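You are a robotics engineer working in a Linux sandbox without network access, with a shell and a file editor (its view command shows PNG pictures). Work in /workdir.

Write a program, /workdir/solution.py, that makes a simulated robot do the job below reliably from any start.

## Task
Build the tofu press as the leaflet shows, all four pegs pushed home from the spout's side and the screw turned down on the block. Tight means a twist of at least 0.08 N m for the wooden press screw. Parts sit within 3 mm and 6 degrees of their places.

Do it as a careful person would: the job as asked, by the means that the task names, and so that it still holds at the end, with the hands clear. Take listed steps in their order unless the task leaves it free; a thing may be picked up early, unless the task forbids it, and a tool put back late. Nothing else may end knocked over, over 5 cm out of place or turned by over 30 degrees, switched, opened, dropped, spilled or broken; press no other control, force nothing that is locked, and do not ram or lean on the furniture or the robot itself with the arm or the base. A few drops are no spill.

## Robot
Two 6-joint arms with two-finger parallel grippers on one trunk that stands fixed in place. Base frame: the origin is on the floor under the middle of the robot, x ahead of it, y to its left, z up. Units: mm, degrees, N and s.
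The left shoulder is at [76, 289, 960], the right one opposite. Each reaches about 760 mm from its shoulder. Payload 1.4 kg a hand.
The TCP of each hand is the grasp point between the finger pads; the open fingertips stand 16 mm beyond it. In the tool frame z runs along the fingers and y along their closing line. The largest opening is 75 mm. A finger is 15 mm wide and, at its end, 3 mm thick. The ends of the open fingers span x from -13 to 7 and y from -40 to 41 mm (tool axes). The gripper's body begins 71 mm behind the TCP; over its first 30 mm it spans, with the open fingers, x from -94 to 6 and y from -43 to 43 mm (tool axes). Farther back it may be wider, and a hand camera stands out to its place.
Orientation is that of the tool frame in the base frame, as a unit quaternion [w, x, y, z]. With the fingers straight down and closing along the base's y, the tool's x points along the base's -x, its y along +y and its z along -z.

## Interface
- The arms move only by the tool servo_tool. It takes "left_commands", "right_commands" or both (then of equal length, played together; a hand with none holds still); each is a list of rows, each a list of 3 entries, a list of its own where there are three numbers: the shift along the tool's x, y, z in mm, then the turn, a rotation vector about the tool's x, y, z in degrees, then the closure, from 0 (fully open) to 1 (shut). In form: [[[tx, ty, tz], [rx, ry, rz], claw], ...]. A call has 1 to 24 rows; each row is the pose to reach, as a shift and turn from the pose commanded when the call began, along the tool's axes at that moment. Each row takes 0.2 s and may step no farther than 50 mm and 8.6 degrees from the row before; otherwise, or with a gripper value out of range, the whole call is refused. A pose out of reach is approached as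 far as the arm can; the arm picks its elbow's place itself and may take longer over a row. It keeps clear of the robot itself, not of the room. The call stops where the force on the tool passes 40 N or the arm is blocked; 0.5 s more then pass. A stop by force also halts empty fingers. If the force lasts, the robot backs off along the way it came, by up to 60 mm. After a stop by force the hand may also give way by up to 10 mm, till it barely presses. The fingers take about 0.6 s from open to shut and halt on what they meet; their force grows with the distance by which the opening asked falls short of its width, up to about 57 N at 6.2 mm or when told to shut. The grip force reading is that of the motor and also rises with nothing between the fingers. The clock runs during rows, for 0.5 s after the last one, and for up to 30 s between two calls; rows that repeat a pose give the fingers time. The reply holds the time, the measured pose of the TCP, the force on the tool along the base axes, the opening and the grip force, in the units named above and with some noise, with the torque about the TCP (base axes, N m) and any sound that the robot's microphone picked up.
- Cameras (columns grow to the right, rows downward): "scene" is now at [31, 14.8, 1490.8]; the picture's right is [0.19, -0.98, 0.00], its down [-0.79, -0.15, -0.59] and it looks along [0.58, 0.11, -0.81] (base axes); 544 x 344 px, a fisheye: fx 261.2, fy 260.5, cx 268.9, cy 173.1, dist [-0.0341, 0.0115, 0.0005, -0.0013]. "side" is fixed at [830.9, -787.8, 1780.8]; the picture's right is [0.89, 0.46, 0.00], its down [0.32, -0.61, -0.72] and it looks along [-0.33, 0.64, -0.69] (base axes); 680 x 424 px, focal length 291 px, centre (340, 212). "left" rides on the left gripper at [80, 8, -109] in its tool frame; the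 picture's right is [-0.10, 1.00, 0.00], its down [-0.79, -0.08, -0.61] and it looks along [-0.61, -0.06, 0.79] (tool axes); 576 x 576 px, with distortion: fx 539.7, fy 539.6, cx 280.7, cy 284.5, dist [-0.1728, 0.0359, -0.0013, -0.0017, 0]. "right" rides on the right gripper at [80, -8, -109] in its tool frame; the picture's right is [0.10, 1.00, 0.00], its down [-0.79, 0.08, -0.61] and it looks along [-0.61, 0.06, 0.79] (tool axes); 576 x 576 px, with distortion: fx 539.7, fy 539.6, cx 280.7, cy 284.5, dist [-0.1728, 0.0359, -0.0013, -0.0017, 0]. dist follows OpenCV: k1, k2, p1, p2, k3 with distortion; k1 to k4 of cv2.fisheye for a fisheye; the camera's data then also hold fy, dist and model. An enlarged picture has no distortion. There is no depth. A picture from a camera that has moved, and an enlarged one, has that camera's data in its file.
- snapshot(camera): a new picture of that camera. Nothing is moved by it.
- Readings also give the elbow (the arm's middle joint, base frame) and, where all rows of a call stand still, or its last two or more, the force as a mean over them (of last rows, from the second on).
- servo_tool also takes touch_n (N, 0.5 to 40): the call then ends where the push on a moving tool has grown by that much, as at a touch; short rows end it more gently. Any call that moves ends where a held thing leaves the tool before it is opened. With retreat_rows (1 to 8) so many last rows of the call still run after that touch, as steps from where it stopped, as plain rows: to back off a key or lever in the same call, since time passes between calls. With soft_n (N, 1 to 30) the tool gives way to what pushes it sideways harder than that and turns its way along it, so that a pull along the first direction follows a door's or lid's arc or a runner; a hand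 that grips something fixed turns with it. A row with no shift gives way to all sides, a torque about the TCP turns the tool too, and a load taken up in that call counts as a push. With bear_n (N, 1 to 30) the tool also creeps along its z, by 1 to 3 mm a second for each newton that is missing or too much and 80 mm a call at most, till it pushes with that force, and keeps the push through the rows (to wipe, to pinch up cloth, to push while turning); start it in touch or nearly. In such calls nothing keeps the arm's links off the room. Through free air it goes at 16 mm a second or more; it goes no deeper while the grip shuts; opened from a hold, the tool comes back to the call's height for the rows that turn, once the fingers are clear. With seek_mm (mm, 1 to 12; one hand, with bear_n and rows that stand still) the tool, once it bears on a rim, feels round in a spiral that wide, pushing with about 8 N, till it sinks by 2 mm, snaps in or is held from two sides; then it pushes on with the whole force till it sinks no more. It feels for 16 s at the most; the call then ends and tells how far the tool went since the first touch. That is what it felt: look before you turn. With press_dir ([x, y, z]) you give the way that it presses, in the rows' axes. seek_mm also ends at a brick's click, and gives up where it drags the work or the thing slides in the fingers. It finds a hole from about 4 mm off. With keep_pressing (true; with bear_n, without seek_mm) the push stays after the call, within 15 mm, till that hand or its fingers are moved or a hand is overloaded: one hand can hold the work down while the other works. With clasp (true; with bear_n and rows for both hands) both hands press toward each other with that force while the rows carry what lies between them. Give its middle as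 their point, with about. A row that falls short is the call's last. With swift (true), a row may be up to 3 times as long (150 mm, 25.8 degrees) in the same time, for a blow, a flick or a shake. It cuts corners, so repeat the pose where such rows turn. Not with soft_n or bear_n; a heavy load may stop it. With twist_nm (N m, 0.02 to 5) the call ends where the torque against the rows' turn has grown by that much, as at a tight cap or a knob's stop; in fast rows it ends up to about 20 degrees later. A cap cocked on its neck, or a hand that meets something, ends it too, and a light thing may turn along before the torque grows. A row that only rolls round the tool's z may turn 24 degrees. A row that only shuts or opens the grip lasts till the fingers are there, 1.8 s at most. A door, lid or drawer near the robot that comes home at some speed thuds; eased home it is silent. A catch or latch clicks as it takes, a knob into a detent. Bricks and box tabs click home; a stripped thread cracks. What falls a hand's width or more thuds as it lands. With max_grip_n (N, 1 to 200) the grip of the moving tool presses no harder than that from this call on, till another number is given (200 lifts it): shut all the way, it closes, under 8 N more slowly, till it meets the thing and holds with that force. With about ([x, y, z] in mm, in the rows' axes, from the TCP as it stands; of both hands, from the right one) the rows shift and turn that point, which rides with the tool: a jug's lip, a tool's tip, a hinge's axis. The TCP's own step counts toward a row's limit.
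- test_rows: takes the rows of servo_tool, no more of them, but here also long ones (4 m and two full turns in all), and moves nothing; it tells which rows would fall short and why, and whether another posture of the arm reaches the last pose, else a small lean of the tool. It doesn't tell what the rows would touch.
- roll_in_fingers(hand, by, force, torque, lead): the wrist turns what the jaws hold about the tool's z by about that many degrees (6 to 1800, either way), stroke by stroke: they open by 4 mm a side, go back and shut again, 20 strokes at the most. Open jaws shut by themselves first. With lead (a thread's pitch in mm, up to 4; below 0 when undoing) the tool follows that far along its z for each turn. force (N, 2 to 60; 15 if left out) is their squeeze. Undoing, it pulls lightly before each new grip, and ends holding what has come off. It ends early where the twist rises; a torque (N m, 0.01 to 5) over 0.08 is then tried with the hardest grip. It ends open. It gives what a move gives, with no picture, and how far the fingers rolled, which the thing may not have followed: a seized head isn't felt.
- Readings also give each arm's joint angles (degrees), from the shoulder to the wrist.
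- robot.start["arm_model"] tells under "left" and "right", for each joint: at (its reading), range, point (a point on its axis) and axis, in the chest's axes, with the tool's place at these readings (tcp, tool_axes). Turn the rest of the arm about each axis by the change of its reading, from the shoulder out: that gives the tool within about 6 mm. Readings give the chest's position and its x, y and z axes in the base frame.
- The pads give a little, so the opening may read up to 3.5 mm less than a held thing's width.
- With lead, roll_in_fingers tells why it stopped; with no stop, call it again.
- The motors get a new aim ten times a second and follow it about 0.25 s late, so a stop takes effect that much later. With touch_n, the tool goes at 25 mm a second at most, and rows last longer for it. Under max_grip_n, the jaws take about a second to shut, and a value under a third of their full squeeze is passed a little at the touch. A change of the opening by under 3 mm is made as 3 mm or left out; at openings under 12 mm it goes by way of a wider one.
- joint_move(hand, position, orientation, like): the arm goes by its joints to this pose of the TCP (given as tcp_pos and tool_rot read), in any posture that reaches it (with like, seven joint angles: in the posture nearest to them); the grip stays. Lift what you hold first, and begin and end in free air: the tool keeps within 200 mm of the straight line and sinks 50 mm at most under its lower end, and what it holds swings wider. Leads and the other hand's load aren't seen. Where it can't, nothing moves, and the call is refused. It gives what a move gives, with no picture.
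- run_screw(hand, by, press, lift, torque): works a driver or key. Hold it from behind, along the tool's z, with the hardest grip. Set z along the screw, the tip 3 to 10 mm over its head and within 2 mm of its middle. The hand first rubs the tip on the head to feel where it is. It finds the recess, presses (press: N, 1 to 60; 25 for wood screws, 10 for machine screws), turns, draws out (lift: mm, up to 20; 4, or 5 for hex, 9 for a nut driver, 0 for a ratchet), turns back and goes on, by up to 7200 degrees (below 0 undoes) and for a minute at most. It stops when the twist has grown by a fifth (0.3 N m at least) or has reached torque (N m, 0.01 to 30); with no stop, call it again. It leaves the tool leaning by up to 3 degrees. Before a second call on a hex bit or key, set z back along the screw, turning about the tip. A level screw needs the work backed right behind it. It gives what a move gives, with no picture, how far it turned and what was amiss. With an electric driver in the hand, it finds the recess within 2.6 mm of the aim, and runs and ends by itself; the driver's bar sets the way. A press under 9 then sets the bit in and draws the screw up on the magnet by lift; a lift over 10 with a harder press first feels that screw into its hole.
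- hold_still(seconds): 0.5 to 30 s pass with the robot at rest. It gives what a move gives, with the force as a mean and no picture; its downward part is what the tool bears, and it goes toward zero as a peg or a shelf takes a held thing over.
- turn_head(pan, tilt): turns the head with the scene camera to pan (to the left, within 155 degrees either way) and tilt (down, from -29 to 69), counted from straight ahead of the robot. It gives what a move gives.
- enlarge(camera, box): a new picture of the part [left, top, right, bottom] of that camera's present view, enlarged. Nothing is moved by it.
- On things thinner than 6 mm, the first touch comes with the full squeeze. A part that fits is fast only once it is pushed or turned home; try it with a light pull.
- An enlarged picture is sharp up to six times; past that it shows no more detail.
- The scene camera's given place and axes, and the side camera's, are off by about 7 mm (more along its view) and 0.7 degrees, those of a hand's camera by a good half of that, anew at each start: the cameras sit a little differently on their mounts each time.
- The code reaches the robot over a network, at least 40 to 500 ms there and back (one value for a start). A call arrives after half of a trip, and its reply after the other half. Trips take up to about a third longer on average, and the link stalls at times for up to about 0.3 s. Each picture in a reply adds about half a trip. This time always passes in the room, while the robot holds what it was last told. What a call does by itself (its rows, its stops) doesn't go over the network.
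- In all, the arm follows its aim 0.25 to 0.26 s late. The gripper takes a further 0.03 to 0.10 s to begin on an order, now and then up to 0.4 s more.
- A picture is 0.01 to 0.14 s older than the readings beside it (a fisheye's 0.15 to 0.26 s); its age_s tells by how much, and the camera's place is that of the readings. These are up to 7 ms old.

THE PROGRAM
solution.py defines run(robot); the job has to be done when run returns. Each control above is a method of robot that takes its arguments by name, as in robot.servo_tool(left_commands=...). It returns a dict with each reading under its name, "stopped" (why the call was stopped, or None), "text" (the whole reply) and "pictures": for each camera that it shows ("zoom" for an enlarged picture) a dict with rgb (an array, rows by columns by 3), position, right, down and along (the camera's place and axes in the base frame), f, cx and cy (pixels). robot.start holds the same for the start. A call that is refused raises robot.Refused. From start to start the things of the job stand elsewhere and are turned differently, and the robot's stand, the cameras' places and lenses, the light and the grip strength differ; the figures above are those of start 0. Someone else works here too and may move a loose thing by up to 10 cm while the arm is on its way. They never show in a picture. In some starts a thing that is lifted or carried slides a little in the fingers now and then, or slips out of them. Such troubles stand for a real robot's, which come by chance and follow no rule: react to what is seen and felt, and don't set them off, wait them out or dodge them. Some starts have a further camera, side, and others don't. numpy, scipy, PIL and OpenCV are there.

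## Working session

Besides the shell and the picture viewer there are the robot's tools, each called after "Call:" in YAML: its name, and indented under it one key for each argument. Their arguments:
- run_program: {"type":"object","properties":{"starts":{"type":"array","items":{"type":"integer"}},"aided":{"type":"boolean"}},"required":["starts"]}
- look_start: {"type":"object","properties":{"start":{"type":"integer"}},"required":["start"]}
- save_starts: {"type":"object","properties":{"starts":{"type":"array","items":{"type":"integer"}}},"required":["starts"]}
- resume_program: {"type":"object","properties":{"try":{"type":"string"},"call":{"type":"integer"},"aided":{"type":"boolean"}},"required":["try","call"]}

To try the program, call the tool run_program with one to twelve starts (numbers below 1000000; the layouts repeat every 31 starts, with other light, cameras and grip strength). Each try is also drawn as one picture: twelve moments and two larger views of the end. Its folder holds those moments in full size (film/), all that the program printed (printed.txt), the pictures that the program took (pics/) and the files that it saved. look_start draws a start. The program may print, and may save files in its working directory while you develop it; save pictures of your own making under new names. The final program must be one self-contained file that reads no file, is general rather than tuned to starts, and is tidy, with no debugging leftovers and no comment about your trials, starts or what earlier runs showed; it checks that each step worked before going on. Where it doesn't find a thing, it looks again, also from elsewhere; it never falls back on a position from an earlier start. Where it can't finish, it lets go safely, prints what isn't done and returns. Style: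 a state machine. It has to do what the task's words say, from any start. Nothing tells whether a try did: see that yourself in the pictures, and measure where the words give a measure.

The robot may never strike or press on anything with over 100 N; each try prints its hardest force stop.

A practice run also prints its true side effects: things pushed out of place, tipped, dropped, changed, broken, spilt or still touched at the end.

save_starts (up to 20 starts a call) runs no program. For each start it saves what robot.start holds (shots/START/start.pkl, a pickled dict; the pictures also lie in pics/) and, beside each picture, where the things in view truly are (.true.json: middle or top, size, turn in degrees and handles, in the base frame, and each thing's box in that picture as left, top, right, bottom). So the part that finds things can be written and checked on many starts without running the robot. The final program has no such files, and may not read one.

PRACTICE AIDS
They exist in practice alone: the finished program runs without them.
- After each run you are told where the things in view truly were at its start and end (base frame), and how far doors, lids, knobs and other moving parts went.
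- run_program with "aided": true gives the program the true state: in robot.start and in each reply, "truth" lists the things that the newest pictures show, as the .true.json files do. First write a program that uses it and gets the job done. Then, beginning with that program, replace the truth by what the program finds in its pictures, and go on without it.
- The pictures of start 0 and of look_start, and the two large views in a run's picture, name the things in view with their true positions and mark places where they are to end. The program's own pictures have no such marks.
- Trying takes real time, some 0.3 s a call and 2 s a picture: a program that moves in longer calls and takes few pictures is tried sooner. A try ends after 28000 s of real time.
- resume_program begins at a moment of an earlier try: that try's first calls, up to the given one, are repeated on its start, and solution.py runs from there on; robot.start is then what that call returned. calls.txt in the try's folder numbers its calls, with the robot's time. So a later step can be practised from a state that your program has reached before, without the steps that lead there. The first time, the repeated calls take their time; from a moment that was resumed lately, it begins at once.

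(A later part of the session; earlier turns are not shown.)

```bash
cd /workdir; cat src/60_plan.py
```

```text
# ---------------------------------------------------------------- the leaflet's steps

class Step:
    """One part's place in the press, and how it gets there.

    It enters so many mm (depth) before its seat. With a lean (degrees toward x and toward y), one corner goes
    in first, well inside the opening (inset), and is then led to the walls. Hosts are (earlier step, point):
    the place follows where those parts truly are at these points. Gates are depths at which it meets more edges.
    """

    def __init__(self, kind, at, depth, corner=(0, 0), lean=(0, 0), inset=(0, 0), hosts=(), gates=(), way=-EZ):
        self.kind, self.place, self.depth, self.way = KIND[kind], frame(at), depth, way
        self.corner, self.lean, self.inset, self.hosts, self.gates = vec(*corner), vec(*lean), vec(*inset), hosts, gates
        self.signs = list(itertools.product(*[BOTH if angle else (1,) for angle in lean]))
        self.turns = frames(np.zeros(3), about(2, np.arange(0, 360, 20))) if kind == "screw" else self.kind.turns
        self.tip, self.shorts = (vec(70, 0, 0), (0, 12, depth - 22)) if kind == "peg" else (vec(0, 0, 0), (0,))

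    def pose(self, left, signs=(1, 1), inset=0.0, lean=0.0):
        """The part's pose relative to its seat with so many mm left to go, and these shares of inset and lean."""
        toward_x, toward_y = lean * self.lean * signs
        T = turned(np.eye(4), (-toward_y, toward_x, 0), np.append(self.corner * signs, 0))
        return shifted(T, np.append(-inset * self.inset * signs, 0) - left * self.way)

    def hover(self, signs, height=4.0):
        return self.pose(self.depth + height, signs, 1, 1)

    def entry(self, signs):
        """The poses from the hover to where the part is caught in the opening."""
        if not self.lean.any():
            return [self.pose(self.depth - 6)]
        bite = max((self.corner * np.radians(self.lean))[self.lean > 0].min(), 2)
        return [self.pose(self.depth - bite - down, signs, inset, lean) for down, inset, lean in
                ((0, 1, 1), (2, -0.8, 1), (3, -0.8, 0.55), (4.5, -0.7, 0.15), (5.5, 0, 0))]


def leaflet():
    steps = [Step("long board", (x, 0, 18), 8, (6, 95), (14, 1.5), (3, 2.5)) for x in (GROOVE_X, -GROOVE_X)]
    sides = steps[:2]
    steps += [Step("end board", (0, y, 26), 60, (70, 6), (0, 12), (0, 3), gates=(30,),
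                   hosts=[(side, vec(side.place[0, 3], y, 70)) for side in sides]) for y in (-SLOT_Y, SLOT_Y)]
    steps += [Step(kind, (0, 0, z), 86 - z, (39, 64), (8, 5), (3, 3)) for kind, z in (("grate", 26), ("lid", 42))]
    steps += [Step("block", (0, 0, 92), 9, hosts=[(steps[-1], vec(0, 0, 96))])]
    posts = [Step("upright", (0, y, 18), 41, (10, 17), (10, 7), (3, 3)) for y in (SOCKET_Y, -SOCKET_Y)]
    steps += posts + [Step("peg", (-40.7, y, 43), 50, gates=(39, 19), way=EX) for y in (-SOCKET_Y, SOCKET_Y)]
    beam = Step("beam", (0, 0, 127), 49, (10.7, 136.7), (10, 0), (-3, 0),
                hosts=[(post, vec(0, post.place[1, 3], 176)) for post in posts])
    steps += [beam] + [Step("peg", (-41, post.place[1, 3], 154), 39, way=EX,
                            hosts=[(post, vec(0, post.place[1, 3], 154))]) for post in posts[::-1]]
    return steps + [Step("screw", (0, 0, 134), 15, hosts=[(beam, vec(0, 0, 149))])]


STEPS = leaflet()
BLOCK_STEP = next(step for step in STEPS if step.kind.name == "block")


# ---------------------------------------------------------------- choosing grips and ways

Move = collections.namedtuple("Move", "cost arm part grip width start end signs short", defaults=[0])
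Ends = collections.namedtuple("Ends", "costs routes twins")
DOWN, FINGERTIP = np.diag([-1.0, 1, -1]), vec(-4, 0, 16)


class Planner:
    """Finds an arm and a grip that suit both where a part lies and where it is to go."""
    STANDOFF, LIFT, ROOM, CRANK = 42.0, 24.0, 18.0, 25.0
    RAKE, PEEK = 48.0, 34.0

    def __init__(self, world):
        self.world = world

    def free(self, poses, balls, bodies, enough=8.0):
        """Distance of balls that ride with each of some poses from the bodies and the table."""
        centres = balls[:, :3] @ poses[:, :3, :3].transpose(0, 2, 1) + poses[:, None, :3, 3]
        above = centres[..., 2] - self.world.table.pose[2, 3]
        before = np.polyval(self.world.edge, centres[..., 1]) - 20 - centres[..., 0]
        table = np.where(before > 0, np.hypot(before, np.maximum(above, 0)), above) - balls[:, 3]
        return np.minimum(table.min(1), self.world.clearance(centres, balls[:, 3], bodies, enough))

    def rate(self, arm, part, rest, routes, local, widths):
        """Drawback, by route, twin and grip, of holding a part at rest and along a route of poses."""
        poses = rest @ local
        stations = [poses, poses @ frame((0, 0, -self.STANDOFF))] + [T @ local for route in routes for T in route]
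        stations = np.array(stations)
        q, room = arm.solve(stations)
        tilt = np.degrees(np.arccos(-np.clip(stations[..., 2, 2], -1, 1)))
        costs = 0.2 * np.maximum(18 - room, 0) + 0.04 * np.maximum(tilt - 45, 0) + 0.1 * np.maximum(q[..., 0] - 55, 0)
        costs[(room < 6.5) | (tilt > 85) | (q[..., 0] > 88)] = np.inf
        owners = np.repeat(np.arange(len(routes)), [len(route) for route in routes])
        alive = np.isfinite(costs[:2].max(0)) & np.any([np.isfinite(costs[2:][owners == k].max(0)) for k in range(len(routes))], 0)
        bodies = self.world.obstacles(part)
        for index, station in enumerate(stations):
            if index == 2:
                bodies = [body for body in bodies if part not in body.chain()]
            for width in np.unique(widths):
                chosen = alive & (widths == width) & np.isfinite(costs[index])
                if chosen.any():
                    free = self.free(station[chosen], hand_balls(width + 7 * (index < 2)), bodies)
                    costs[index][chosen] += np.where(free < 0.8, np.inf, 0.5 * np.maximum(5 - free, 0))
            if index < 2:
                alive &= np.isfinite(costs[index])
        costs[:, ~alive] = np.inf
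        return np.array([np.vstack([costs[:2], costs[2:][owners == k]]).max(0) for k in range(len(routes))])

    def ends(self, part, rest, routes, turns, wanted=None):
        """For each arm and grip: the least drawback, and the route and twin that have it."""
        grips, widths, _ = part.kind.grips
        costs, choices = np.full((2, len(grips)), np.inf), np.zeros((2, len(grips), 2), int)
        for k, arm in enumerate(self.world.arms):
            chosen = np.arange(len(grips)) if wanted is None else np.flatnonzero(wanted[k])
            if len(chosen):
                rated = self.rate(arm, part, rest, routes, turns[:, None] @ grips[chosen], widths[chosen])
                flat = rated.reshape(-1, len(chosen))
                costs[k, chosen], choices[k, chosen] = flat.min(0), np.transpose(np.unravel_index(flat.argmin(0), rated.shape[:2]))
        return Ends(costs, choices[..., 0], turns[choices[..., 1]])

    def resting(self, part, pose, wanted=None):
        return self.ends(part, pose, [[shifted(pose, self.LIFT * EZ)]], part.kind.turns, wanted)

    def seated(self, part, step, seat, wanted=None, short=0):
        routes = [[seat @ T for T in [step.hover(signs, 14)] + step.entry(signs)[::4]] for signs in step.signs]
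        return self.ends(part, seat @ step.pose(short), routes, step.turns, wanted)

    def _best(self, part, first, last, end=np.eye(4), signs=(None,)):
        grips, widths, drawbacks = part.kind.grips
        total = first.costs + last.costs + drawbacks + part.grudges
        k, g = np.unravel_index(total.argmin(), total.shape)
        if np.isinf(total[k, g]):
            return None
        return Move(total[k, g], self.world.arms[k], part, grips[g], widths[g], first.twins[k, g],
                    end @ last.twins[k, g], signs[last.routes[k, g]])

    def direct(self, part, step, seat, first):
        """A move straight into a seat, if there is one. A peg may be left short of it, to be pushed home."""
        moves = {short: self._best(part, first, self.seated(part, step, seat, np.isfinite(first.costs), short), signs=step.signs)
                 for short in step.shorts}
        moves = [move._replace(cost=move.cost + 0.12 * short, short=short) for short, move in moves.items() if move]
        return min(moves, key=lambda move: move.cost, default=None)

    def _handiest(self, part, stations, openings, drawbacks):
        """Among columns of tool poses near a part, the one that an empty hand reaches best: the arm and the column."""
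        bodies = self.world.obstacles(part)
        free = np.min([self.free(poses, hand_balls(opening), bodies) for poses, opening in zip(stations, openings)], 0)
        rooms = np.array([arm.solve(stations)[1].min(0) for arm in self.world.arms])
        costs = np.where((rooms > 5) & (free > 1), 0.2 * np.maximum(22 - rooms, 0) + np.maximum(6 - free, 0) + drawbacks, np.inf)
        if np.isinf(costs.min()):
            raise Trouble(f"the {part.name} is out of reach")
        k, column = np.unravel_index(costs.argmin(), costs.shape)
        return self.world.arms[k], column

    def poke(self, peg):
        """The arm, and the tool's pose in the frame of a peg's seat, whose shut fingertips push the peg home."""
        angles = np.array(list(itertools.product(range(-45, 46, 15), (-24, -12, 0, 12, 24), (50, 60, 70, 80))))
        R = about(0, angles[:, 0]) @ about(2, angles[:, 1]) @ about(1, -angles[:, 2]) @ DOWN
        local = frames(-R @ FINGERTIP, R)
        stations = np.array([self.world.seat(peg.step) @ frame((-back, 0, 0)) @ local for back in (0, 26, 50)])
        arm, column = self._handiest(peg, stations, (0, self.PEEK, self.PEEK), np.abs(angles - (0, 0, 72)) @ (0.01, 0.05, 0.08))
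        return arm, local[column]

    def crank(self, screw):
        """The arm, and the tool's attitude, whose shut fingertips can circle the screw's handle."""
        angles = np.array(list(itertools.product(range(-60, 61, 10), (15, 22, 30, 38, 46))))
        R = about(2, angles[:, 0]) @ about(1, -angles[:, 1]) @ DOWN
        circle = carry(screw.world(), SCREW.hi * EZ) + self.CRANK * about(2, np.arange(0, 360, 60))[:, :, 0]
        stations = np.array([frames(point + height * EZ - R @ (FINGERTIP - 12 * EZ), R) for height in (-6, 30) for point in circle])
        arm, column = self._handiest(screw, stations, np.repeat((0, self.PEEK), len(circle)), 0.06 * np.abs(angles[:, 1] - 22))
        return arm, R[column]

    def viewpoint(self, part):
        """The arm, and a pose of its tool, from which the hand's camera sees a part from near by."""
        angles = np.array(list(itertools.product(range(-90, 91, 15), (-15, 0, 15, 30), (85, 120))))
        R = about(2, angles[:, 0]) @ about(1, -angles[:, 1]) @ DOWN
        poses = frames(part.middle - angles[:, 2:] * (R @ vec(-0.75, 0, 0.66)), R)
        arm, column = self._handiest(part, poses[None], [Arm.OPEN], self.world.rng.uniform(0, 2, len(poses)))
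        return arm, poses[column]

    def spots(self, part, R, lane, margin):
        """Some free places at which a part could be laid in this attitude, the handiest first."""
        world, kind = self.world, part.kind
        spots = np.array([(x, y, 0.0) for x in range(260, 640, 12) for y in range(-700, 701, 12)])
        reach = np.abs((kind.shape.corners - kind.centre) @ R.T).max(0)[:2] + margin
        grid = np.array([(x, y, 0) for x in np.linspace(-reach[0], reach[0], int(reach[0] / 5))
                         for y in np.linspace(-reach[1], reach[1], int(reach[1] / 5))])
        grid = grid[kind.shape.distance((grid + 3 * EZ - np.ptp(kind.shape.corners @ R[2]) / 2 * EZ) @ R + kind.centre) < margin + 2]
        spots = spots[[cv2.pointPolygonTest(world.top, (x, y), True) > reach.max() for x, y, _ in spots]]
        spots = spots[(spots[:, 1] + reach[1] < lane[0]) | (spots[:, 1] - reach[1] > lane[1]) | (spots[:, 0] - reach[0] > lane[2])]
        ranges = np.min([np.linalg.norm(spots[:, :2] - arm.root[:2], axis=1) for arm in world.arms], 0)
        noise = world.rng.uniform(0, 160, len(spots))
        spots = spots[np.argsort(np.abs(ranges - 360) + 0.3 * np.linalg.norm((spots - part.middle)[:, :2], axis=1) + noise)]
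        spots[:, 2] = world.level(spots)
        spots = spots[np.ptp(world.level((spots[:, None] + grid).reshape(-1, 3)).reshape(len(spots), -1), axis=1) < 1]
        for height in (2.5, 12):
            if len(spots):
                spots = spots[world.clearance(spots[:, None] + grid + height * EZ, np.zeros(1), world.obstacles(part), 3) > 2]
        return spots[np.unique(np.int32(np.linspace(0, 1, 16) ** 2 * (len(spots) - 1)))] if len(spots) else spots

    def stopover(self, part, onward, lane, first):
        """A move to a free place from which one of the onward grips can take the part."""
        wanted, found = np.isfinite(first.costs) | np.isfinite(onward), []
        attitudes = [R for R in part.kind.attitudes if part.kind.steady(R)]
        attitudes = attitudes[::len(attitudes) // 24 + 1]
        for margin in (15, 7):
            for spots in itertools.zip_longest(*[self.spots(part, R, lane, margin) for R in attitudes]):
                for pose in [part.kind.resting(R, spot) for R, spot in zip(attitudes, spots) if spot is not None]:
                    there = self.resting(part, pose, wanted)
                    move = self._best(part, first, there, pose)
                    later = (there.costs + onward + part.kind.grips[2]).min()
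                    if move and np.isfinite(later):
                        found.append(move._replace(cost=move.cost + later))
                if len(found) > 5 and min(move.cost for move in found) < 8 + len(found) / 10:
                    break
            if found:
                return min(found, key=lambda move: move.cost)
        return None

    def aside(self, move):
        """A move that lays a part down with the grip that holds it now."""
        grips = move.part.kind.grips[0]
        costs = np.full((2, len(grips)), np.inf)
        costs[self.world.arms.index(move.arm), (grips == move.grip).all((1, 2))] = 0
        first = Ends(costs, np.zeros(costs.shape, int), np.broadcast_to(np.eye(4), costs.shape + (4, 4)))
        return self.stopover(move.part, costs, self.lane(), first)

    @staticmethod
    def resent(move):
        """Make the grips that are like a failed one less welcome."""
        grips, widths, _ = move.part.kind.grips
        move.part.grudges = move.part.grudges + 1.5 * (widths == move.width) * (grips[:, :3, 2] @ move.grip[:3, 2] > 0.9)

    def rests(self, part):
        """The part as it lies; and a standing board rocked toward the robot, as the fingers will rock it."""
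        T = part.world()
        if part.name not in ("long board", "end board") or T[2, 2] < 0.9 or part.parent is not self.world.table:
            return [T]
        axis = T[:3, 1] if part.name == "long board" else T[:3, 0]
        return [T, turned(T, -9 * axis * np.sign(axis[1]), T[:3, 3] + 7 * EZ)]

    def toward(self, part, step, berth=None):
        """The next move that brings a part nearer to its place, and the step that this move completes."""
        seat = self.world.seat(step, berth)
        for rest in self.rests(part):
            first = self.resting(part, rest)
            if np.isfinite(first.costs).any():
                move = self.direct(part, step, seat, first) if berth is None else None
                if move is None:
                    onward = self.seated(part, step, seat, None, step.shorts[-1]).costs
                    move, step = self.stopover(part, onward, self.lane(berth), first), None
                return move and move._replace(start=inverse(part.world()) @ rest @ move.start), step
        return None, None

    def lane(self, berth=None):
        """What is to stay free for the base: from y to y, and up to which x."""
        x, y = np.array([T[:2, 3] for T in (self.world.base.world(), berth) if T is not None]).T
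        return y.min() - 172, y.max() + 172, x.max() + 100

    def berth(self):
        """Where the base is to stand so that an arm reaches all of the press; None if it stands well."""
        world, now = self.world, self.world.base.world()

        def stretch(T):
            return min(length((T[:3, 3] - arm.root)[:2]) for arm in world.arms)

        poses = []
        for y in now[1, 3] + np.arange(-60, 61, 5):
            yaw = np.mean([heading(tray.world()[:3, 0]) for tray in world.trays])
            poses.append(frame((max(np.polyval(world.edge, y) + 100, 462), y, now[2, 3]), turn(yaw * EZ)))
        balls = world.base.kind.balls
        free = world.clearance(np.array([carry(T, balls[:, :3]) for T in poses]), balls[:, 3], world.trays)
        costs = [5 * max(14 - room, 0) + 0.3 * abs(T[1, 3] - now[1, 3]) + max(stretch(T) - 470, 0) for T, room in zip(poses, free)]
        best = poses[np.argmin(costs)]
        leeway = 30 if world.holder(STEPS[0]) else 17
        good = max(abs(now[0, 3] - best[0, 3]), stretch(now) - max(stretch(best), 470), 1.5 * abs(gap(now, best)[1][2])) < leeway
        return None if good else best

    def blockers(self, berth):
        """Loose parts in the way of the base and of the hand that draws it, the nearest to the robot first."""
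        world = self.world
        sweep = Shape("honey", add=[box((-170, 85), 155, (0, 60))])
        ghosts = [Fixture(sweep, world.table, inverse(world.table.pose) @ between(world.base.world(), berth, share))
                  for share in np.linspace(0, 1.08, 6)]
        loose = [part for part in world.known() if part.parent is world.table and part not in world.parts[:3]]
        return sorted((part for part in loose if world.clearance(carry(part.world(), part.kind.balls[:, :3])[None],
                                                                 part.kind.balls[:, 3], ghosts)[0] < 8),
                      key=lambda part: part.middle[0])

    def haul(self, berth):
        base = self.world.base
        route = [between(base.world(), berth, share) for share in (0.5, 1)]
        first = self.ends(base, base.world(), [route + [berth @ frame((-35, 0, 0))]], base.kind.turns)
        return self._best(base, first, first, berth)

    def hook(self, part):
        """The arm and the tool's pose with which to rake a part nearer, and by how much."""
        world, T, best = self.world, part.world(), (0, None)
        if len(self.rests(part)) > 1 or np.isfinite(self.resting(part, T).costs).any():
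            return None
        for arm, axis, tilt in itertools.product(world.arms, [a for a in range(3) if abs(T[2, a]) < 0.5], (25, 35, 45, 55)):
            toward = unit((arm.root - part.middle) * (1, 1, 0))
            inward = unit(T[:3, axis] * (1, 1, 0)) * np.sign(T[:3, axis] @ toward)
            offsets = carry(T, part.shape.corners) - part.middle
            edge = part.middle + inward * (offsets @ inward).min() + offsets[:, 2].max() * EZ
            R = turn(heading(-inward) * EZ) @ turn(-tilt * EY) @ DOWN
            pose = frame(edge - 5 * inward - R @ vec(7, 0, 16 - 11 / np.cos(np.radians(tilt))), R)
            ghost = np.array([carry(shifted(T, d * inward), part.kind.balls[:, :3]) for d in range(10, 111, 10)])
            others = [body for body in world.obstacles(part) if body not in world.trays]
            inland = (ghost[..., 0] - np.polyval(world.edge, ghost[..., 1])).min(1) > 40
            pull = 10 * np.argmin(np.append(inland & (world.clearance(ghost, part.kind.balls[:, 3], others) > 9), False))
            room = arm.solve(np.array([pose, shifted(pose, 40 * EZ), shifted(pose, pull * inward)]))[1].min()
            free = self.free(pose[None], hand_balls(self.RAKE), world.obstacles(part))[0]
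            worth = (inward @ toward) * pull * (room > 8) * (free > -2) * (1 - tilt / 200 + min(free, 5) / 20)
            if worth > max(best[0], 15):
                best = worth, (arm, part, pose, (pull + 6) * inward)
        return best[1]

    def stroke(self, screw):
        """The grip from which the screw can be turned the farthest; the move's end is that turn in degrees."""
        grips, widths, drawbacks = screw.kind.grips
        sweeps, T, moves = np.arange(0, 101, 10), screw.world(), []
        for arm in self.world.arms:
            routes = [[turned(T, -sweep * EZ)] for sweep in sweeps]
            costs = np.maximum.accumulate(self.rate(arm, screw, T, routes, screw.kind.turns[:, None] @ grips, widths))
            costs += drawbacks + screw.grudges - sweeps[:, None, None] / 16
            s, t, g = np.unravel_index(costs.argmin(), costs.shape)
            moves.append(Move(costs[s, t, g], arm, screw, grips[g], widths[g], screw.kind.turns[t], sweeps[s], None))
        move = min(moves, key=lambda move: move.cost)
        if np.isinf(move.cost) or move.end < 20:
            raise Trouble("the screw is out of reach")
        return move

    def opening(self, move, pose, slack=0.0):
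        """The opening that leaves the fingers the most room at a tool pose; behind their tips they may do with less."""
        world, gaps = self.world, np.arange(3.0, 10.1)
        stations = np.array([pose @ frame((0, 0, -back)) for back in (0, 8, 16, 25)])
        bodies = world.obstacles(move.part) + [Fixture(move.part.shape, world.table, inverse(world.table.pose) @ pose @ inverse(move.grip))]
        hands = [hand_balls(move.width + 2 * g) for g in gaps]
        free = [self.free(stations, balls - np.outer(balls[:, 2] < 8, (0, 0, 0, slack)), bodies, 12).min() for balls in hands]
        return min(move.width + 2 * gaps[np.argmax(free + 0.15 * gaps)], Arm.OPEN)

    @staticmethod
    def brink(move):
        """How far back from its grip the tool is when the fingertips are just short of the part."""
        backs = np.arange(0, Planner.STANDOFF)
        tips = [vec(x, 0, 16 - back) for back in backs for x in (-5, 7)]
        return backs[np.flatnonzero(move.part.shape.distance(carry(move.grip, np.array(tips))) < 4).max() // 2] + 1

    def _raised(self, arm, q, height):
        """The posture with the tool higher, and drawn in as far as the arm needs."""
        T = shifted(arm.forward(q), height * EZ)
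        inward = unit((arm.root - T[:3, 3]) * (1, 1, 0))
        postures, room = arm.solve(np.array([shifted(T, inward * d) for d in range(0, 200, 8)]))
        return postures[np.argmax(room > 4)] if height and room.max() > 4 else q

    def way(self, arm, goal, opening):
        """Postures (raised, maybe drawn back, raised over the goal, the goal) that lead there without touching anything."""
        first, later = (hand_balls(round(width)) for width in (arm.width, arm.width if arm.held else opening))
        if arm.held:
            first = later = np.vstack([first, np.c_[carry(arm.held.pose, arm.held.kind.balls[:, :3]), arm.held.kind.balls[:, 3]]])
        bodies, heights = self.world.obstacles(arm.held), (0, 20, 45, 75, 110, 160, 220)

        def free(start, end, balls):
            return self.free(arm.forward(np.array([start] + arm.spaced(start, [end], 18, 7))), balls, bodies, self.ROOM + 2)

        ups, costs = [[self._raised(arm, q, h) for h in heights] for q in (arm.q, goal)], []
        for q, raised, balls in zip((arm.q, goal), ups, (first, later)):
            rooms = [free(q, up, balls) for up in raised]
            costs.append([h + 60 * max(min(room[0], self.ROOM) - 2.5 - room.min(), 0) for h, room in zip(heights, rooms)])
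        best, balls = (np.inf,), first if later is first else np.vstack([first, later])
        for i, j in sorted(itertools.product(range(len(heights)), repeat=2), key=lambda pair: costs[0][pair[0]] + costs[1][pair[1]]):
            if costs[0][i] + costs[1][j] >= best[0]:
                break
            room = free(ups[0][i], ups[1][j], balls).min()
            best = min(best, (costs[0][i] + costs[1][j] + 30 * max(self.ROOM - room, 0), i, j, room))
        a, b, room = ups[0][best[1]], ups[1][best[2]], best[3]
        corners = [a, b, goal]
        for back, share in itertools.product((10, 20, 32), (0.5, 0.85, 0.15)):
            via = a + share * (b - a) - vec(0, back, 0, 0, 0, 0)
            if room < 10 and min(arm.linkage.room(via), arm.off_trunk(via)) > 3:
                detour = min(free(a, via, balls).min(), free(via, b, balls).min())
                if detour > room + 1:
                    room, corners = detour, [a, via, b, goal]
        return corners
```

```bash
cd /workdir; cat src/70_skills.py
```

```text
# ---------------------------------------------------------------- handling the parts

def wound(T, angle):
    """The screw's pose after a clockwise turn."""
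    return shifted(turned(T, -angle * EZ), -angle * PITCH / 360 * EZ)


class Hands:
    """What the arms can do: go somewhere, take hold, fit a part, let go."""
    TIGHT_LAG = 2.2

    def __init__(self, world):
        self.world, self.planner = world, Planner(world)

    def travel(self, arm, goal, opening):
        """Go through free air to a posture, slowing down at each corner of the way; the fingers move once they are clear."""
        path, last = [], arm.q
        for k, corner in enumerate(self.planner.way(arm, goal, opening)):
            if np.abs(corner - last).max() > 0.1:
                count = int(1.25 * len(arm.spaced(last, [corner], 44, 7.6))) + 2
                share = np.arange(1, count + 1) / count
                path += list(last + (corner - last) * (share - np.sin(2 * np.pi * share) / 4 / np.pi)[:, None])
            last = corner
            if k == 0 and not arm.held and abs(opening - arm.width) > 2:
                arm.follow(path)
                path, arm.claw = [], 1 - opening / arm.OPEN
        arm.follow(path)
        if arm.held:
            self.check_hold(arm)
            arm.held.shake([1.5, 0.1, 1.5, 0.2, 2.5, 0.2])

    def park(self, arm):
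        if not arm.parked:
            self.travel(arm, arm.parking, arm.width)

    def clear(self, arm):
        """Let go of anything between the fingers, draw them back and park."""
        if not arm.parked:
            arm.ease()
            arm.held = None
            if arm.claw == 1 and arm.width > 3:
                arm.jaws(arm.width + 14)
            arm.glide([arm.pose @ frame((0, 0, -Planner.STANDOFF))], 8, free=False)
            self.park(arm)

    def go(self, arm, pose, opening=0.0):
        """Bring the tool to a pose, with the other arm out of the way."""
        goal, room = arm.solve(pose)
        if room < -3:
            raise Trouble(f"the {arm.name} arm does not reach")
        for other in self.world.arms:
            if other is not arm:
                self.park(other)
        self.travel(arm, goal, opening)

    def check_hold(self, arm):
        if arm.width < arm.span - 2.5:
            raise Trouble(f"the {arm.held.name} has slipped out of the {arm.name} hand")

    def confirm(self, arm, part):
        """Look at a part with a hand; if that does not bear it out, with the head as well."""
        world = self.world
        if world.look(arm, watch=[part]).get(part, 0) < world.SEEN:
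            if world.look(None, part.middle, watch=[part]).get(part, 0) < world.SEEN:
                raise Trouble(f"the {part.name} is not where it was expected")

    def take(self, move):
        """Put the open fingers around a part, as it is seen from near by, and shut them on it.

        Tells whether it did; it does not if the part turns out to lie otherwise than the plan had it.
        """
        arm, part = move.arm, move.part
        if part.parent is self.world.table:
            part.shake([1.5, 1.5, 0, 0, 0, 1.5])
        offset, planned = move.start @ move.grip, carry(part.world(), part.kind.probes)

        def tool(back=0.0):
            return part.world() @ offset @ frame((0, 0, -back))

        opening, brink = self.planner.opening(move, tool(), 3.5), self.planner.brink(move)
        self.go(arm, tool(Planner.STANDOFF), opening)
        self.confirm(arm, part)
        if np.abs(carry(part.world(), part.kind.probes) - planned).max() > 9:
            return False
        arm.glide([tool(brink)], 5)
        self.confirm(arm, part)
        arm.settle(tool(brink), vec(3, 3, 3) - 1.8 * np.abs(tool()[:3, 1]), 3)
        for back in np.linspace(brink, 0, 2 + (opening < move.width + 15))[1:]:
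            arm.glide([tool(back)], 6)
            short = length(gap(tool(back), arm.pose)[0])
            if short > np.clip(brink - back - 9, 6, 10):
                raise Trouble(f"the {arm.name} hand has met something on its way to the {part.name}")
        arm.settle(tool(0 if short < 6 else short + 1), 2.2, 2)
        arm.jaws(0)
        if not -5 < arm.width - move.width < 2.5:
            arm.jaws(opening)
            raise Trouble(f"the {arm.name} hand has missed the {part.name}")
        arm.span = arm.width
        if part.parent is self.world.table and part is not self.world.base:
            seen = inverse(arm.pose) @ tool()
            pinched = frame(seen[:3, 3] * (1, 0, 1), turn(turn_of(seen) * EY))
            part.put(arm.pose @ pinched @ inverse(move.grip), [1.2, 0.25, max(short - 3, 1.2), 0.5, 2, 0.5], arm.hand, np.zeros(3))
            arm.held, part.origin = part, part.world()
        return True

    def lift(self, arm, height=Planner.LIFT):
        arm.load = arm.held.kind.weight
        arm.glide([shifted(arm.pose, height * EZ)], 6)
        self.check_hold(arm)
        self.confirm(arm, arm.held)

    def let_go(self, move):
        """Open the fingers and draw them back the way they point."""
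        arm = move.arm
        arm.ease()
        arm.held = None
        arm.jaws(self.planner.opening(move, arm.pose))
        arm.glide([arm.pose @ frame((0, 0, -Planner.STANDOFF))], 8, free=False)

    def lay_down(self, move):
        arm, part = move.arm, move.part

        def tool(height):
            return shifted(move.end, height * EZ) @ inverse(part.pose)

        self.go(arm, tool(Planner.LIFT))
        self.world.look(arm)
        arm.glide([tool(5)], 6)
        arm.glide([tool(-2.5)], 2.5, free=False)
        self.world.lay(part, part.world(), 2, 2)
        self.let_go(move)
        self.confirm(arm, part)

    def drag(self, move):
        """Slide the base, held by a socket, over the table."""
        arm, base = move.arm, self.world.base
        offset = inverse(arm.pose) @ base.world()
        for _ in range(3):
            shift, rot = gap(base.world(), move.end)
            if length(shift[:2]) < 15 and abs(rot[2]) < 7:
                break
            weight = BASE_WEIGHT + sum(part.kind.weight for part in self.world.parts if part.parent is base)
            arm.glide([move.end @ inverse(offset)], 9, push=(0.68 * weight * unit(shift * (1, 1, 0)), offset[:3, 3]), free=False)
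            self.world.lay(base, arm.pose @ offset, 4, 3)
        self.let_go(move)
        self.confirm(arm, base)

    def rake(self, arm, part, pose, pull):
        """Hook the open fingers behind a part that is too far to be gripped, and draw it nearer."""
        def tool(height):
            return shifted(part.world() @ offset, height * EZ)

        offset = inverse(part.world()) @ pose
        self.go(arm, tool(40), Planner.RAKE)
        self.confirm(arm, part)
        arm.glide([tool(24)], 5)
        arm.settle(tool(24), 2.0, 2)
        arm.glide([tool(0)], 6)
        start = arm.pose
        arm.glide([shifted(tool(0), pull)], 9, push=(0.8 * unit(pull), vec(0, 0, 12)), free=False)
        moved = (arm.pose[:3, 3] - start[:3, 3]) * (1, 1, 0)
        self.world.lay(part, shifted(part.world(), moved - 8 * unit(pull)), 5, 5)
        arm.glide([shifted(arm.pose, 4 * EZ - 6 * unit(pull)), shifted(arm.pose, 45 * EZ)], 8)
        self.confirm(arm, part)

    def push_home(self, peg):
        """Push a peg that is caught in its hole with the shut fingertips, ever harder, until its head is home."""
        world = self.world
        arm, local = self.planner.poke(peg)

        def tool(back):
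            return world.seat(peg.step) @ frame((-back, 0, 0)) @ local

        def left():
            return -(inverse(world.seat(peg.step)) @ arm.pose @ inverse(local))[0, 3]

        self.go(arm, tool(world.left(peg) + 26), Planner.PEEK)
        self.confirm(arm, peg)
        arm.jaws(0)
        arm.glide([tool(world.left(peg) + 7)], 5)
        arm.settle(tool(world.left(peg) + 7), 2.0, 3, FINGERTIP[None])
        for force in (1, 3, 6, 9):
            arm.glide([tool(-1.5)], 4, push=(force * world.seat(peg.step)[:3, 0], FINGERTIP), free=False)
            if left() < 0.8 and force > 1:
                break
        rest = np.clip(left(), 0, max(world.left(peg), 0))
        peg.put(world.seat(peg.step) @ peg.step.pose(rest) @ peg.twin, [1.5, 0.4, 0.4, 0.5, 0.5, 0.5], world.base)
        world.base.shake([1.5, 0.7, 0, 0, 0, 0.4])
        arm.glide([tool(rest + 26)], 6, free=False)
        arm.jaws(Planner.PEEK)
        self.confirm(arm, peg)

    def wind(self, screw):
        """Lead the screw's handle round with the shut fingertips, by some turns. Tells whether it sank freely."""
        world, pad = self.world, FINGERTIP - 12 * EZ
        arm, R = self.planner.crank(screw)

        def tool(angle, height=0.0):
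            point = carry(wound(screw.world(), angle), vec(Planner.CRANK, 0, SCREW.hi[2] + height))
            return frame(point - R @ pad, R)

        self.go(arm, tool(0, 30), Planner.PEEK)
        self.confirm(arm, screw)
        arm.jaws(0)
        arm.glide([tool(0, 16)], 6)
        arm.settle(tool(0, 16), 2.0, 2)
        arm.glide([tool(0)], 6)
        room, goal, lag = world.headroom(), 0, 0.0
        while goal < 360 * np.clip((room - 1.5) / PITCH, 1.25, 3.5) and lag < 32:
            arm.glide([tool(goal + angle) for angle in (15, 30, 45, 60)], 8, free=False)
            goal += 60
            lag = heading(carry(inverse(wound(screw.world(), goal)), carry(arm.pose, pad)))
        arm.glide([tool(goal - lag - 12), tool(goal - lag - 12, 30)], 6, free=False)
        screw.put(wound(screw.world(), goal - lag - 48), [0.5, 0.5, 2, 0.5, 0.5, 10], world.base)
        arm.jaws(Planner.PEEK)
        self.confirm(arm, screw)
        return lag < 32 and room - world.headroom() > 0.4 * PITCH * goal / 360

    def twist(self, move):
        """Turn the screw on by the wrist, a little at a time. The soft wrist lags behind once the screw is tight."""
        arm, screw = move.arm, move.part
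        grip, goal, done = inverse(screw.world()) @ arm.pose, 0.0, 0.0
        while goal < move.end and goal - done < self.TIGHT_LAG:
            goal = done + self.TIGHT_LAG + 1
            arm.glide([wound(screw.world(), goal) @ grip], 6, push=(-0.5 * EZ, np.zeros(3)), free=False)
            done = -gap(screw.world() @ grip, arm.pose)[1][2]
        screw.put(wound(screw.world(), done), [0.5, 0.5, 1.5, 0.5, 0.5, 3], self.world.base)
        self.let_go(move)
        self.confirm(arm, screw)
        return goal - done >= self.TIGHT_LAG


class Fitting:
    """Brings a held part into its seat."""

    def __init__(self, hands, move, step):
        self.hands, self.world, self.move, self.step = hands, hands.world, move, step
        self.arm, self.part = move.arm, move.part
        self.signs = move.signs

    def tool(self, relative):
        """The tool's pose that puts the part in a pose relative to its seat."""
        return self.world.seat(self.step) @ relative @ self.move.end @ inverse(self.part.pose)

    def relative(self):
        return inverse(self.world.seat(self.step)) @ self.part.world() @ inverse(self.move.end)

    def left(self):
        return -self.relative()[:3, 3] @ self.step.way

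    def tips(self):
        """The part's leading corners in the tool's frame."""
        corners = np.array([self.step.tip + np.append(self.step.corner * signs, 0) for signs in itertools.product(BOTH, BOTH)])
        return carry(self.part.pose @ inverse(self.move.end), corners)

    def observe(self):
        self.hands.confirm(self.arm, self.part)
        self.world.look(None, carry(self.arm.pose, self.tips().mean(0)), watch=[self.part])

    def align(self):
        step, arm = self.step, self.arm
        within = 1.6 + 1.2 * np.abs(step.way)
        arm.glide([self.tool(step.hover(self.signs))], 4)
        self.observe()
        arm.settle(self.tool(step.hover(self.signs)), within, 4, self.tips())

    def enter(self):
        self.arm.glide([self.tool(pose) for pose in self.step.entry(self.signs)], 2.5, free=False)

    def press(self, poses, force, pace=5.0):
        way = self.world.seat(self.step)[:3, :3] @ self.step.way
        self.arm.glide([self.tool(pose) for pose in poses], pace, push=(force * way, self.tips().mean(0)), free=False)
        self.hands.check_hold(self.arm)

    def wiggle(self, left, size):
        """Poses that circle and rock about the part's way."""
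        first, second = np.roll(np.abs(self.step.way), 1), np.roll(np.abs(self.step.way), 2)
        reach = max(self.step.corner.max(), 25)
        return [shifted(turned(self.step.pose(left), 40 * size / reach * np.sin(2 * angle) * self.step.way, self.step.tip),
                        size * (np.cos(angle) * first + np.sin(angle) * second))
                for angle in np.linspace(0, 2 * np.pi, 9)] + [self.step.pose(left)]

    def peck(self, gate):
        """Set the part down lightly on a gate's edges, a little to one side and the other, until it passes."""
        for offset in ((0, 0, 0), (1.4, 0.4, 0), (-1.4, -0.4, 0)):
            offset = offset + self.world.rng.normal(0, 0.5, 3) * (1, 0.6, 0)
            self.press([shifted(self.step.pose(gate + up), offset) for up in (3, 2.5, -6)], 0, 3)
            if self.left() < gate - 4:
                break

    def descend(self):
        """Go on in stages; where the part sticks, peck or wiggle and push harder. Tells whether it got home."""
        step, end = self.step, self.move.short
        stalls, stage, best = 0, 9, self.left()
        while stalls < (3 if best > step.depth - 3 else 5):
            before = self.left()
            gate = max([gate for gate in step.gates if gate < before + 4], default=-np.inf)
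            goal = max(before - stage, end - 1, gate - 6)
            if not stalls:
                self.press([step.pose(goal)], 1.0 * (goal < end))
            elif self.part.name == "end board" and before < gate + 3:
                self.peck(gate)
            else:
                self.press(self.wiggle(max(before - 3, end - 1), 1.5 + min(stalls, 3)), 0.6 + stalls, 3)
            free = best - self.left() > (2.5 if stalls else max(0.6 * (before - goal), 2.5))
            stalls, stage, best = 0 if free else stalls + 1, 18 if free and not stalls else 9, min(best, self.left())
            if stalls % 2 or self.left() < end + 3:
                self.part.shake([0.5, 0.1, 0.5, 0.3, 1, 0.3])
                self.world.base.shake([0.4, 0.4, 0, 0, 0, 0.15])
                self.observe()
                if self.left() < end + 2 + 0.5 * stalls:
                    return True
        return self.part.name == "peg" and self.left() < step.shorts[-1] + 4

    def withdraw(self):
        self.arm.glide([self.tool(self.step.pose(max(self.left(), self.step.depth + 3)))], 5, free=False)

    def attempt(self):
        """One try from the hover; the part is drawn back out unless it got home."""
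        home = False
        self.align()
        try:
            self.enter()
            home = self.descend()
        finally:
            if not home:
                self.withdraw()
        return home

    def run(self):
        self.hands.go(self.arm, self.tool(self.step.hover(self.signs, 14)))
        self.hands.confirm(self.arm, self.part)
        if not any(self.attempt() for _ in range(4)):
            raise Trouble(f"the {self.part.name} does not go in")
        home = self.world.seat(self.step) @ self.step.pose(max(self.left(), 0) * (self.part.name == "peg")) @ self.move.end
        self.part.put(between(self.part.world(), home, 0.7), [0.6, 0.6, 1.0, 0.5, 0.5, 0.5], self.world.base)
        self.part.step, self.part.twin, self.part.grudges = self.step, self.move.end, 0.0
        self.hands.let_go(self.move)
        self.hands.confirm(self.arm, self.part)
```

```bash
cd /workdir; cat src/80_machine.py
```

```text
# ---------------------------------------------------------------- the state machine

class Job:
    """Each state is a method that does its part and names the next state. Any trouble leads to recover."""
    MOST_TROUBLES, MOST_STATES = 16, 400

    def __init__(self, robot):
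        self.world = World(robot)
        self.hands = Hands(self.world)
        self.planner = self.hands.planner
        self.state, self.move, self.step = "start", None, None
        self.states = self.troubles = self.fumbles = self.pushes = 0
        self.snug = self.tight = False

    def run(self):
        while self.state:
            self.advance()
        self.report()

    def advance(self):
        self.states += 1
        try:
            self.state = getattr(self, self.state)()
        except (Trouble, self.world.robot.Refused, ValueError, IndexError, cv2.error) as trouble:
            print(f"{self.state}: {trouble}")
            if self.state in ("fetch", "fit", "lay_down", "tighten") and isinstance(self.move, Move):
                self.planner.resent(self.move)
            self.troubles += 1
            self.state = "recover" if self.troubles < self.MOST_TROUBLES + 5 else None

    def report(self):
        missing = [f"{step.kind.name} not fitted" for step in STEPS if not self.world.holder(step)]
        missing += ["peg not home"] * len(self.proud(3)) + ["screw not tight"] * (not self.tight)
        print("Not done: " + ", ".join(missing) if missing else "The press is built and its screw is tight.")

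    def proud(self, by):
        return [part for part in self.world.parts if part.name == "peg" and part.step and self.world.left(part) > by]

    def start(self):
        for arm in self.world.arms:
            self.hands.park(arm)
        self.world.aim_head()
        self.world.survey()
        return "calibrate"

    def calibrate(self):
        """Learn how each camera sits on its hand and how the joints are off, by looking at the fingers and the kit."""
        world = self.world
        x, y, z = world.base.middle
        for arm in world.arms:
            for out, yaw, tilt, opening in ((60, 0, 0, 75), (40, 45, 15, 25), (-110, -35, 25, 50)):
                R = turn(yaw * arm.side * EZ) @ turn(-tilt * EY) @ DOWN
                self.hands.go(arm, frame((min(x - 170, 400), y - arm.side * (170 + out), z + 150), R), opening)
                world.look(arm, fingers=True, tries=8)
        return "choose"

    def choose(self):
        """Plan the next move: push a peg home, bring the base to its berth, or take the leaflet's next step."""
        world, planner = self.world, self.planner
        self.move, self.fumbles = None, 0
        if self.troubles >= self.MOST_TROUBLES or self.states > self.MOST_STATES:
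            return "finish"
        if self.proud(min(1.3 + 0.8 * self.tight + 0.2 * self.pushes, 2.8)):
            return "push_home"
        self.pushes = 0
        if self.tight:
            return "finish"
        if not world.base.known:
            raise Trouble("the base is not found")
        berth = planner.berth()
        if berth is not None:
            for part in planner.blockers(berth)[:1]:
                step = next(step for step in STEPS if step.kind is part.kind and not world.holder(step))
                self.move, self.step = planner.toward(part, step, berth)
                return self.chosen(part)
            self.move, self.step = planner.haul(berth), None
            if self.move:
                return "fetch"
        step = next((step for step in STEPS if not world.holder(step)), None)
        if step is None:
            return "tighten" if self.snug else "wind"
        parts = [part for part in world.known() if part.kind is step.kind and part.parent is world.table]
        if not parts:
            self.step = step
            return "search"
        for part in sorted(parts, key=lambda part: part.middle[0]):
            self.move, self.step = planner.toward(part, step)
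            if self.move:
                return "fetch"
        return self.chosen(min(parts, key=lambda part: part.middle[0]))

    def chosen(self, part):
        if self.move:
            return "fetch"
        self.move = self.planner.hook(part)
        if self.move is None:
            raise Trouble(f"the {part.name} is out of reach")
        return "rake"

    def search(self):
        """The next step's part is not found on the table: it may have fallen into its place."""
        part = next(part for part in self.world.parts if part.kind is self.step.kind and not part.known)
        for arm in self.world.arms:
            self.hands.park(arm)
        self.world.suppose(part, self.step, self.world.SEEN + 0.08)
        if not part.known:
            raise Trouble(f"no {part.name} is found")
        return "choose"

    def rake(self):
        self.hands.rake(*self.move)
        return "choose"

    def fetch(self):
        if not self.hands.take(self.move):
            return "choose"
        if self.move.part is self.world.base:
            return "drag"
        self.hands.lift(self.move.arm)
        return "fit" if self.step else "lay_down"

    def drag(self):
        self.hands.drag(self.move)
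        return "choose"

    def lay_down(self):
        self.hands.lay_down(self.move)
        return "choose"

    def fit(self):
        Fitting(self.hands, self.move, self.step).run()
        return "choose"

    def push_home(self):
        peg = max(self.proud(0), key=self.world.left)
        self.pushes += 1
        self.hands.push_home(peg)
        if self.pushes > 3 and peg in self.proud(2.8):
            raise Trouble("the peg does not go home")
        return "choose"

    def wind(self):
        self.snug = not self.hands.wind(self.world.holder(STEPS[-1]))
        return "inspect"

    def tighten(self):
        self.move = self.planner.stroke(self.world.holder(STEPS[-1]))
        if self.hands.take(self.move):
            self.tight = self.hands.twist(self.move)
            self.snug = self.world.headroom() < 1
        if self.tight and self.world.headroom() > 4:
            self.tight = False
            raise Trouble("the screw sticks over the block")
        return "inspect"

    def inspect(self):
        for arm in self.world.arms:
            self.hands.park(arm)
        self.world.inspect()
        return "choose"

    def recover(self):
        """Lay down what a hand still holds, get the hands clear and take stock."""
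        world, lost = self.world, None
        for arm in world.arms:
            if arm.held and (arm.width < arm.span - 2.5 or self.fumbles > 1):
                lost = arm.held
                world.loose(lost, False)
            elif arm.held:
                return "put_down"
            self.hands.clear(arm)
        if lost and self.step and length((lost.middle - world.seat(self.step)[:3, 3])[:2]) < 60:
            world.suppose(lost, self.step, world.SURE)
        world.survey()
        return "inspect"

    def put_down(self):
        """Lay a part down at a free place, or else where it came from."""
        self.fumbles += 1
        self.move = (self.fumbles < 2 and self.planner.aside(self.move)) or self.move._replace(end=self.move.part.origin)
        self.hands.lay_down(self.move)
        return "recover"

    def finish(self):
        for arm in self.world.arms:
            self.hands.clear(arm)


def run(robot):
    Job(robot).run()
```

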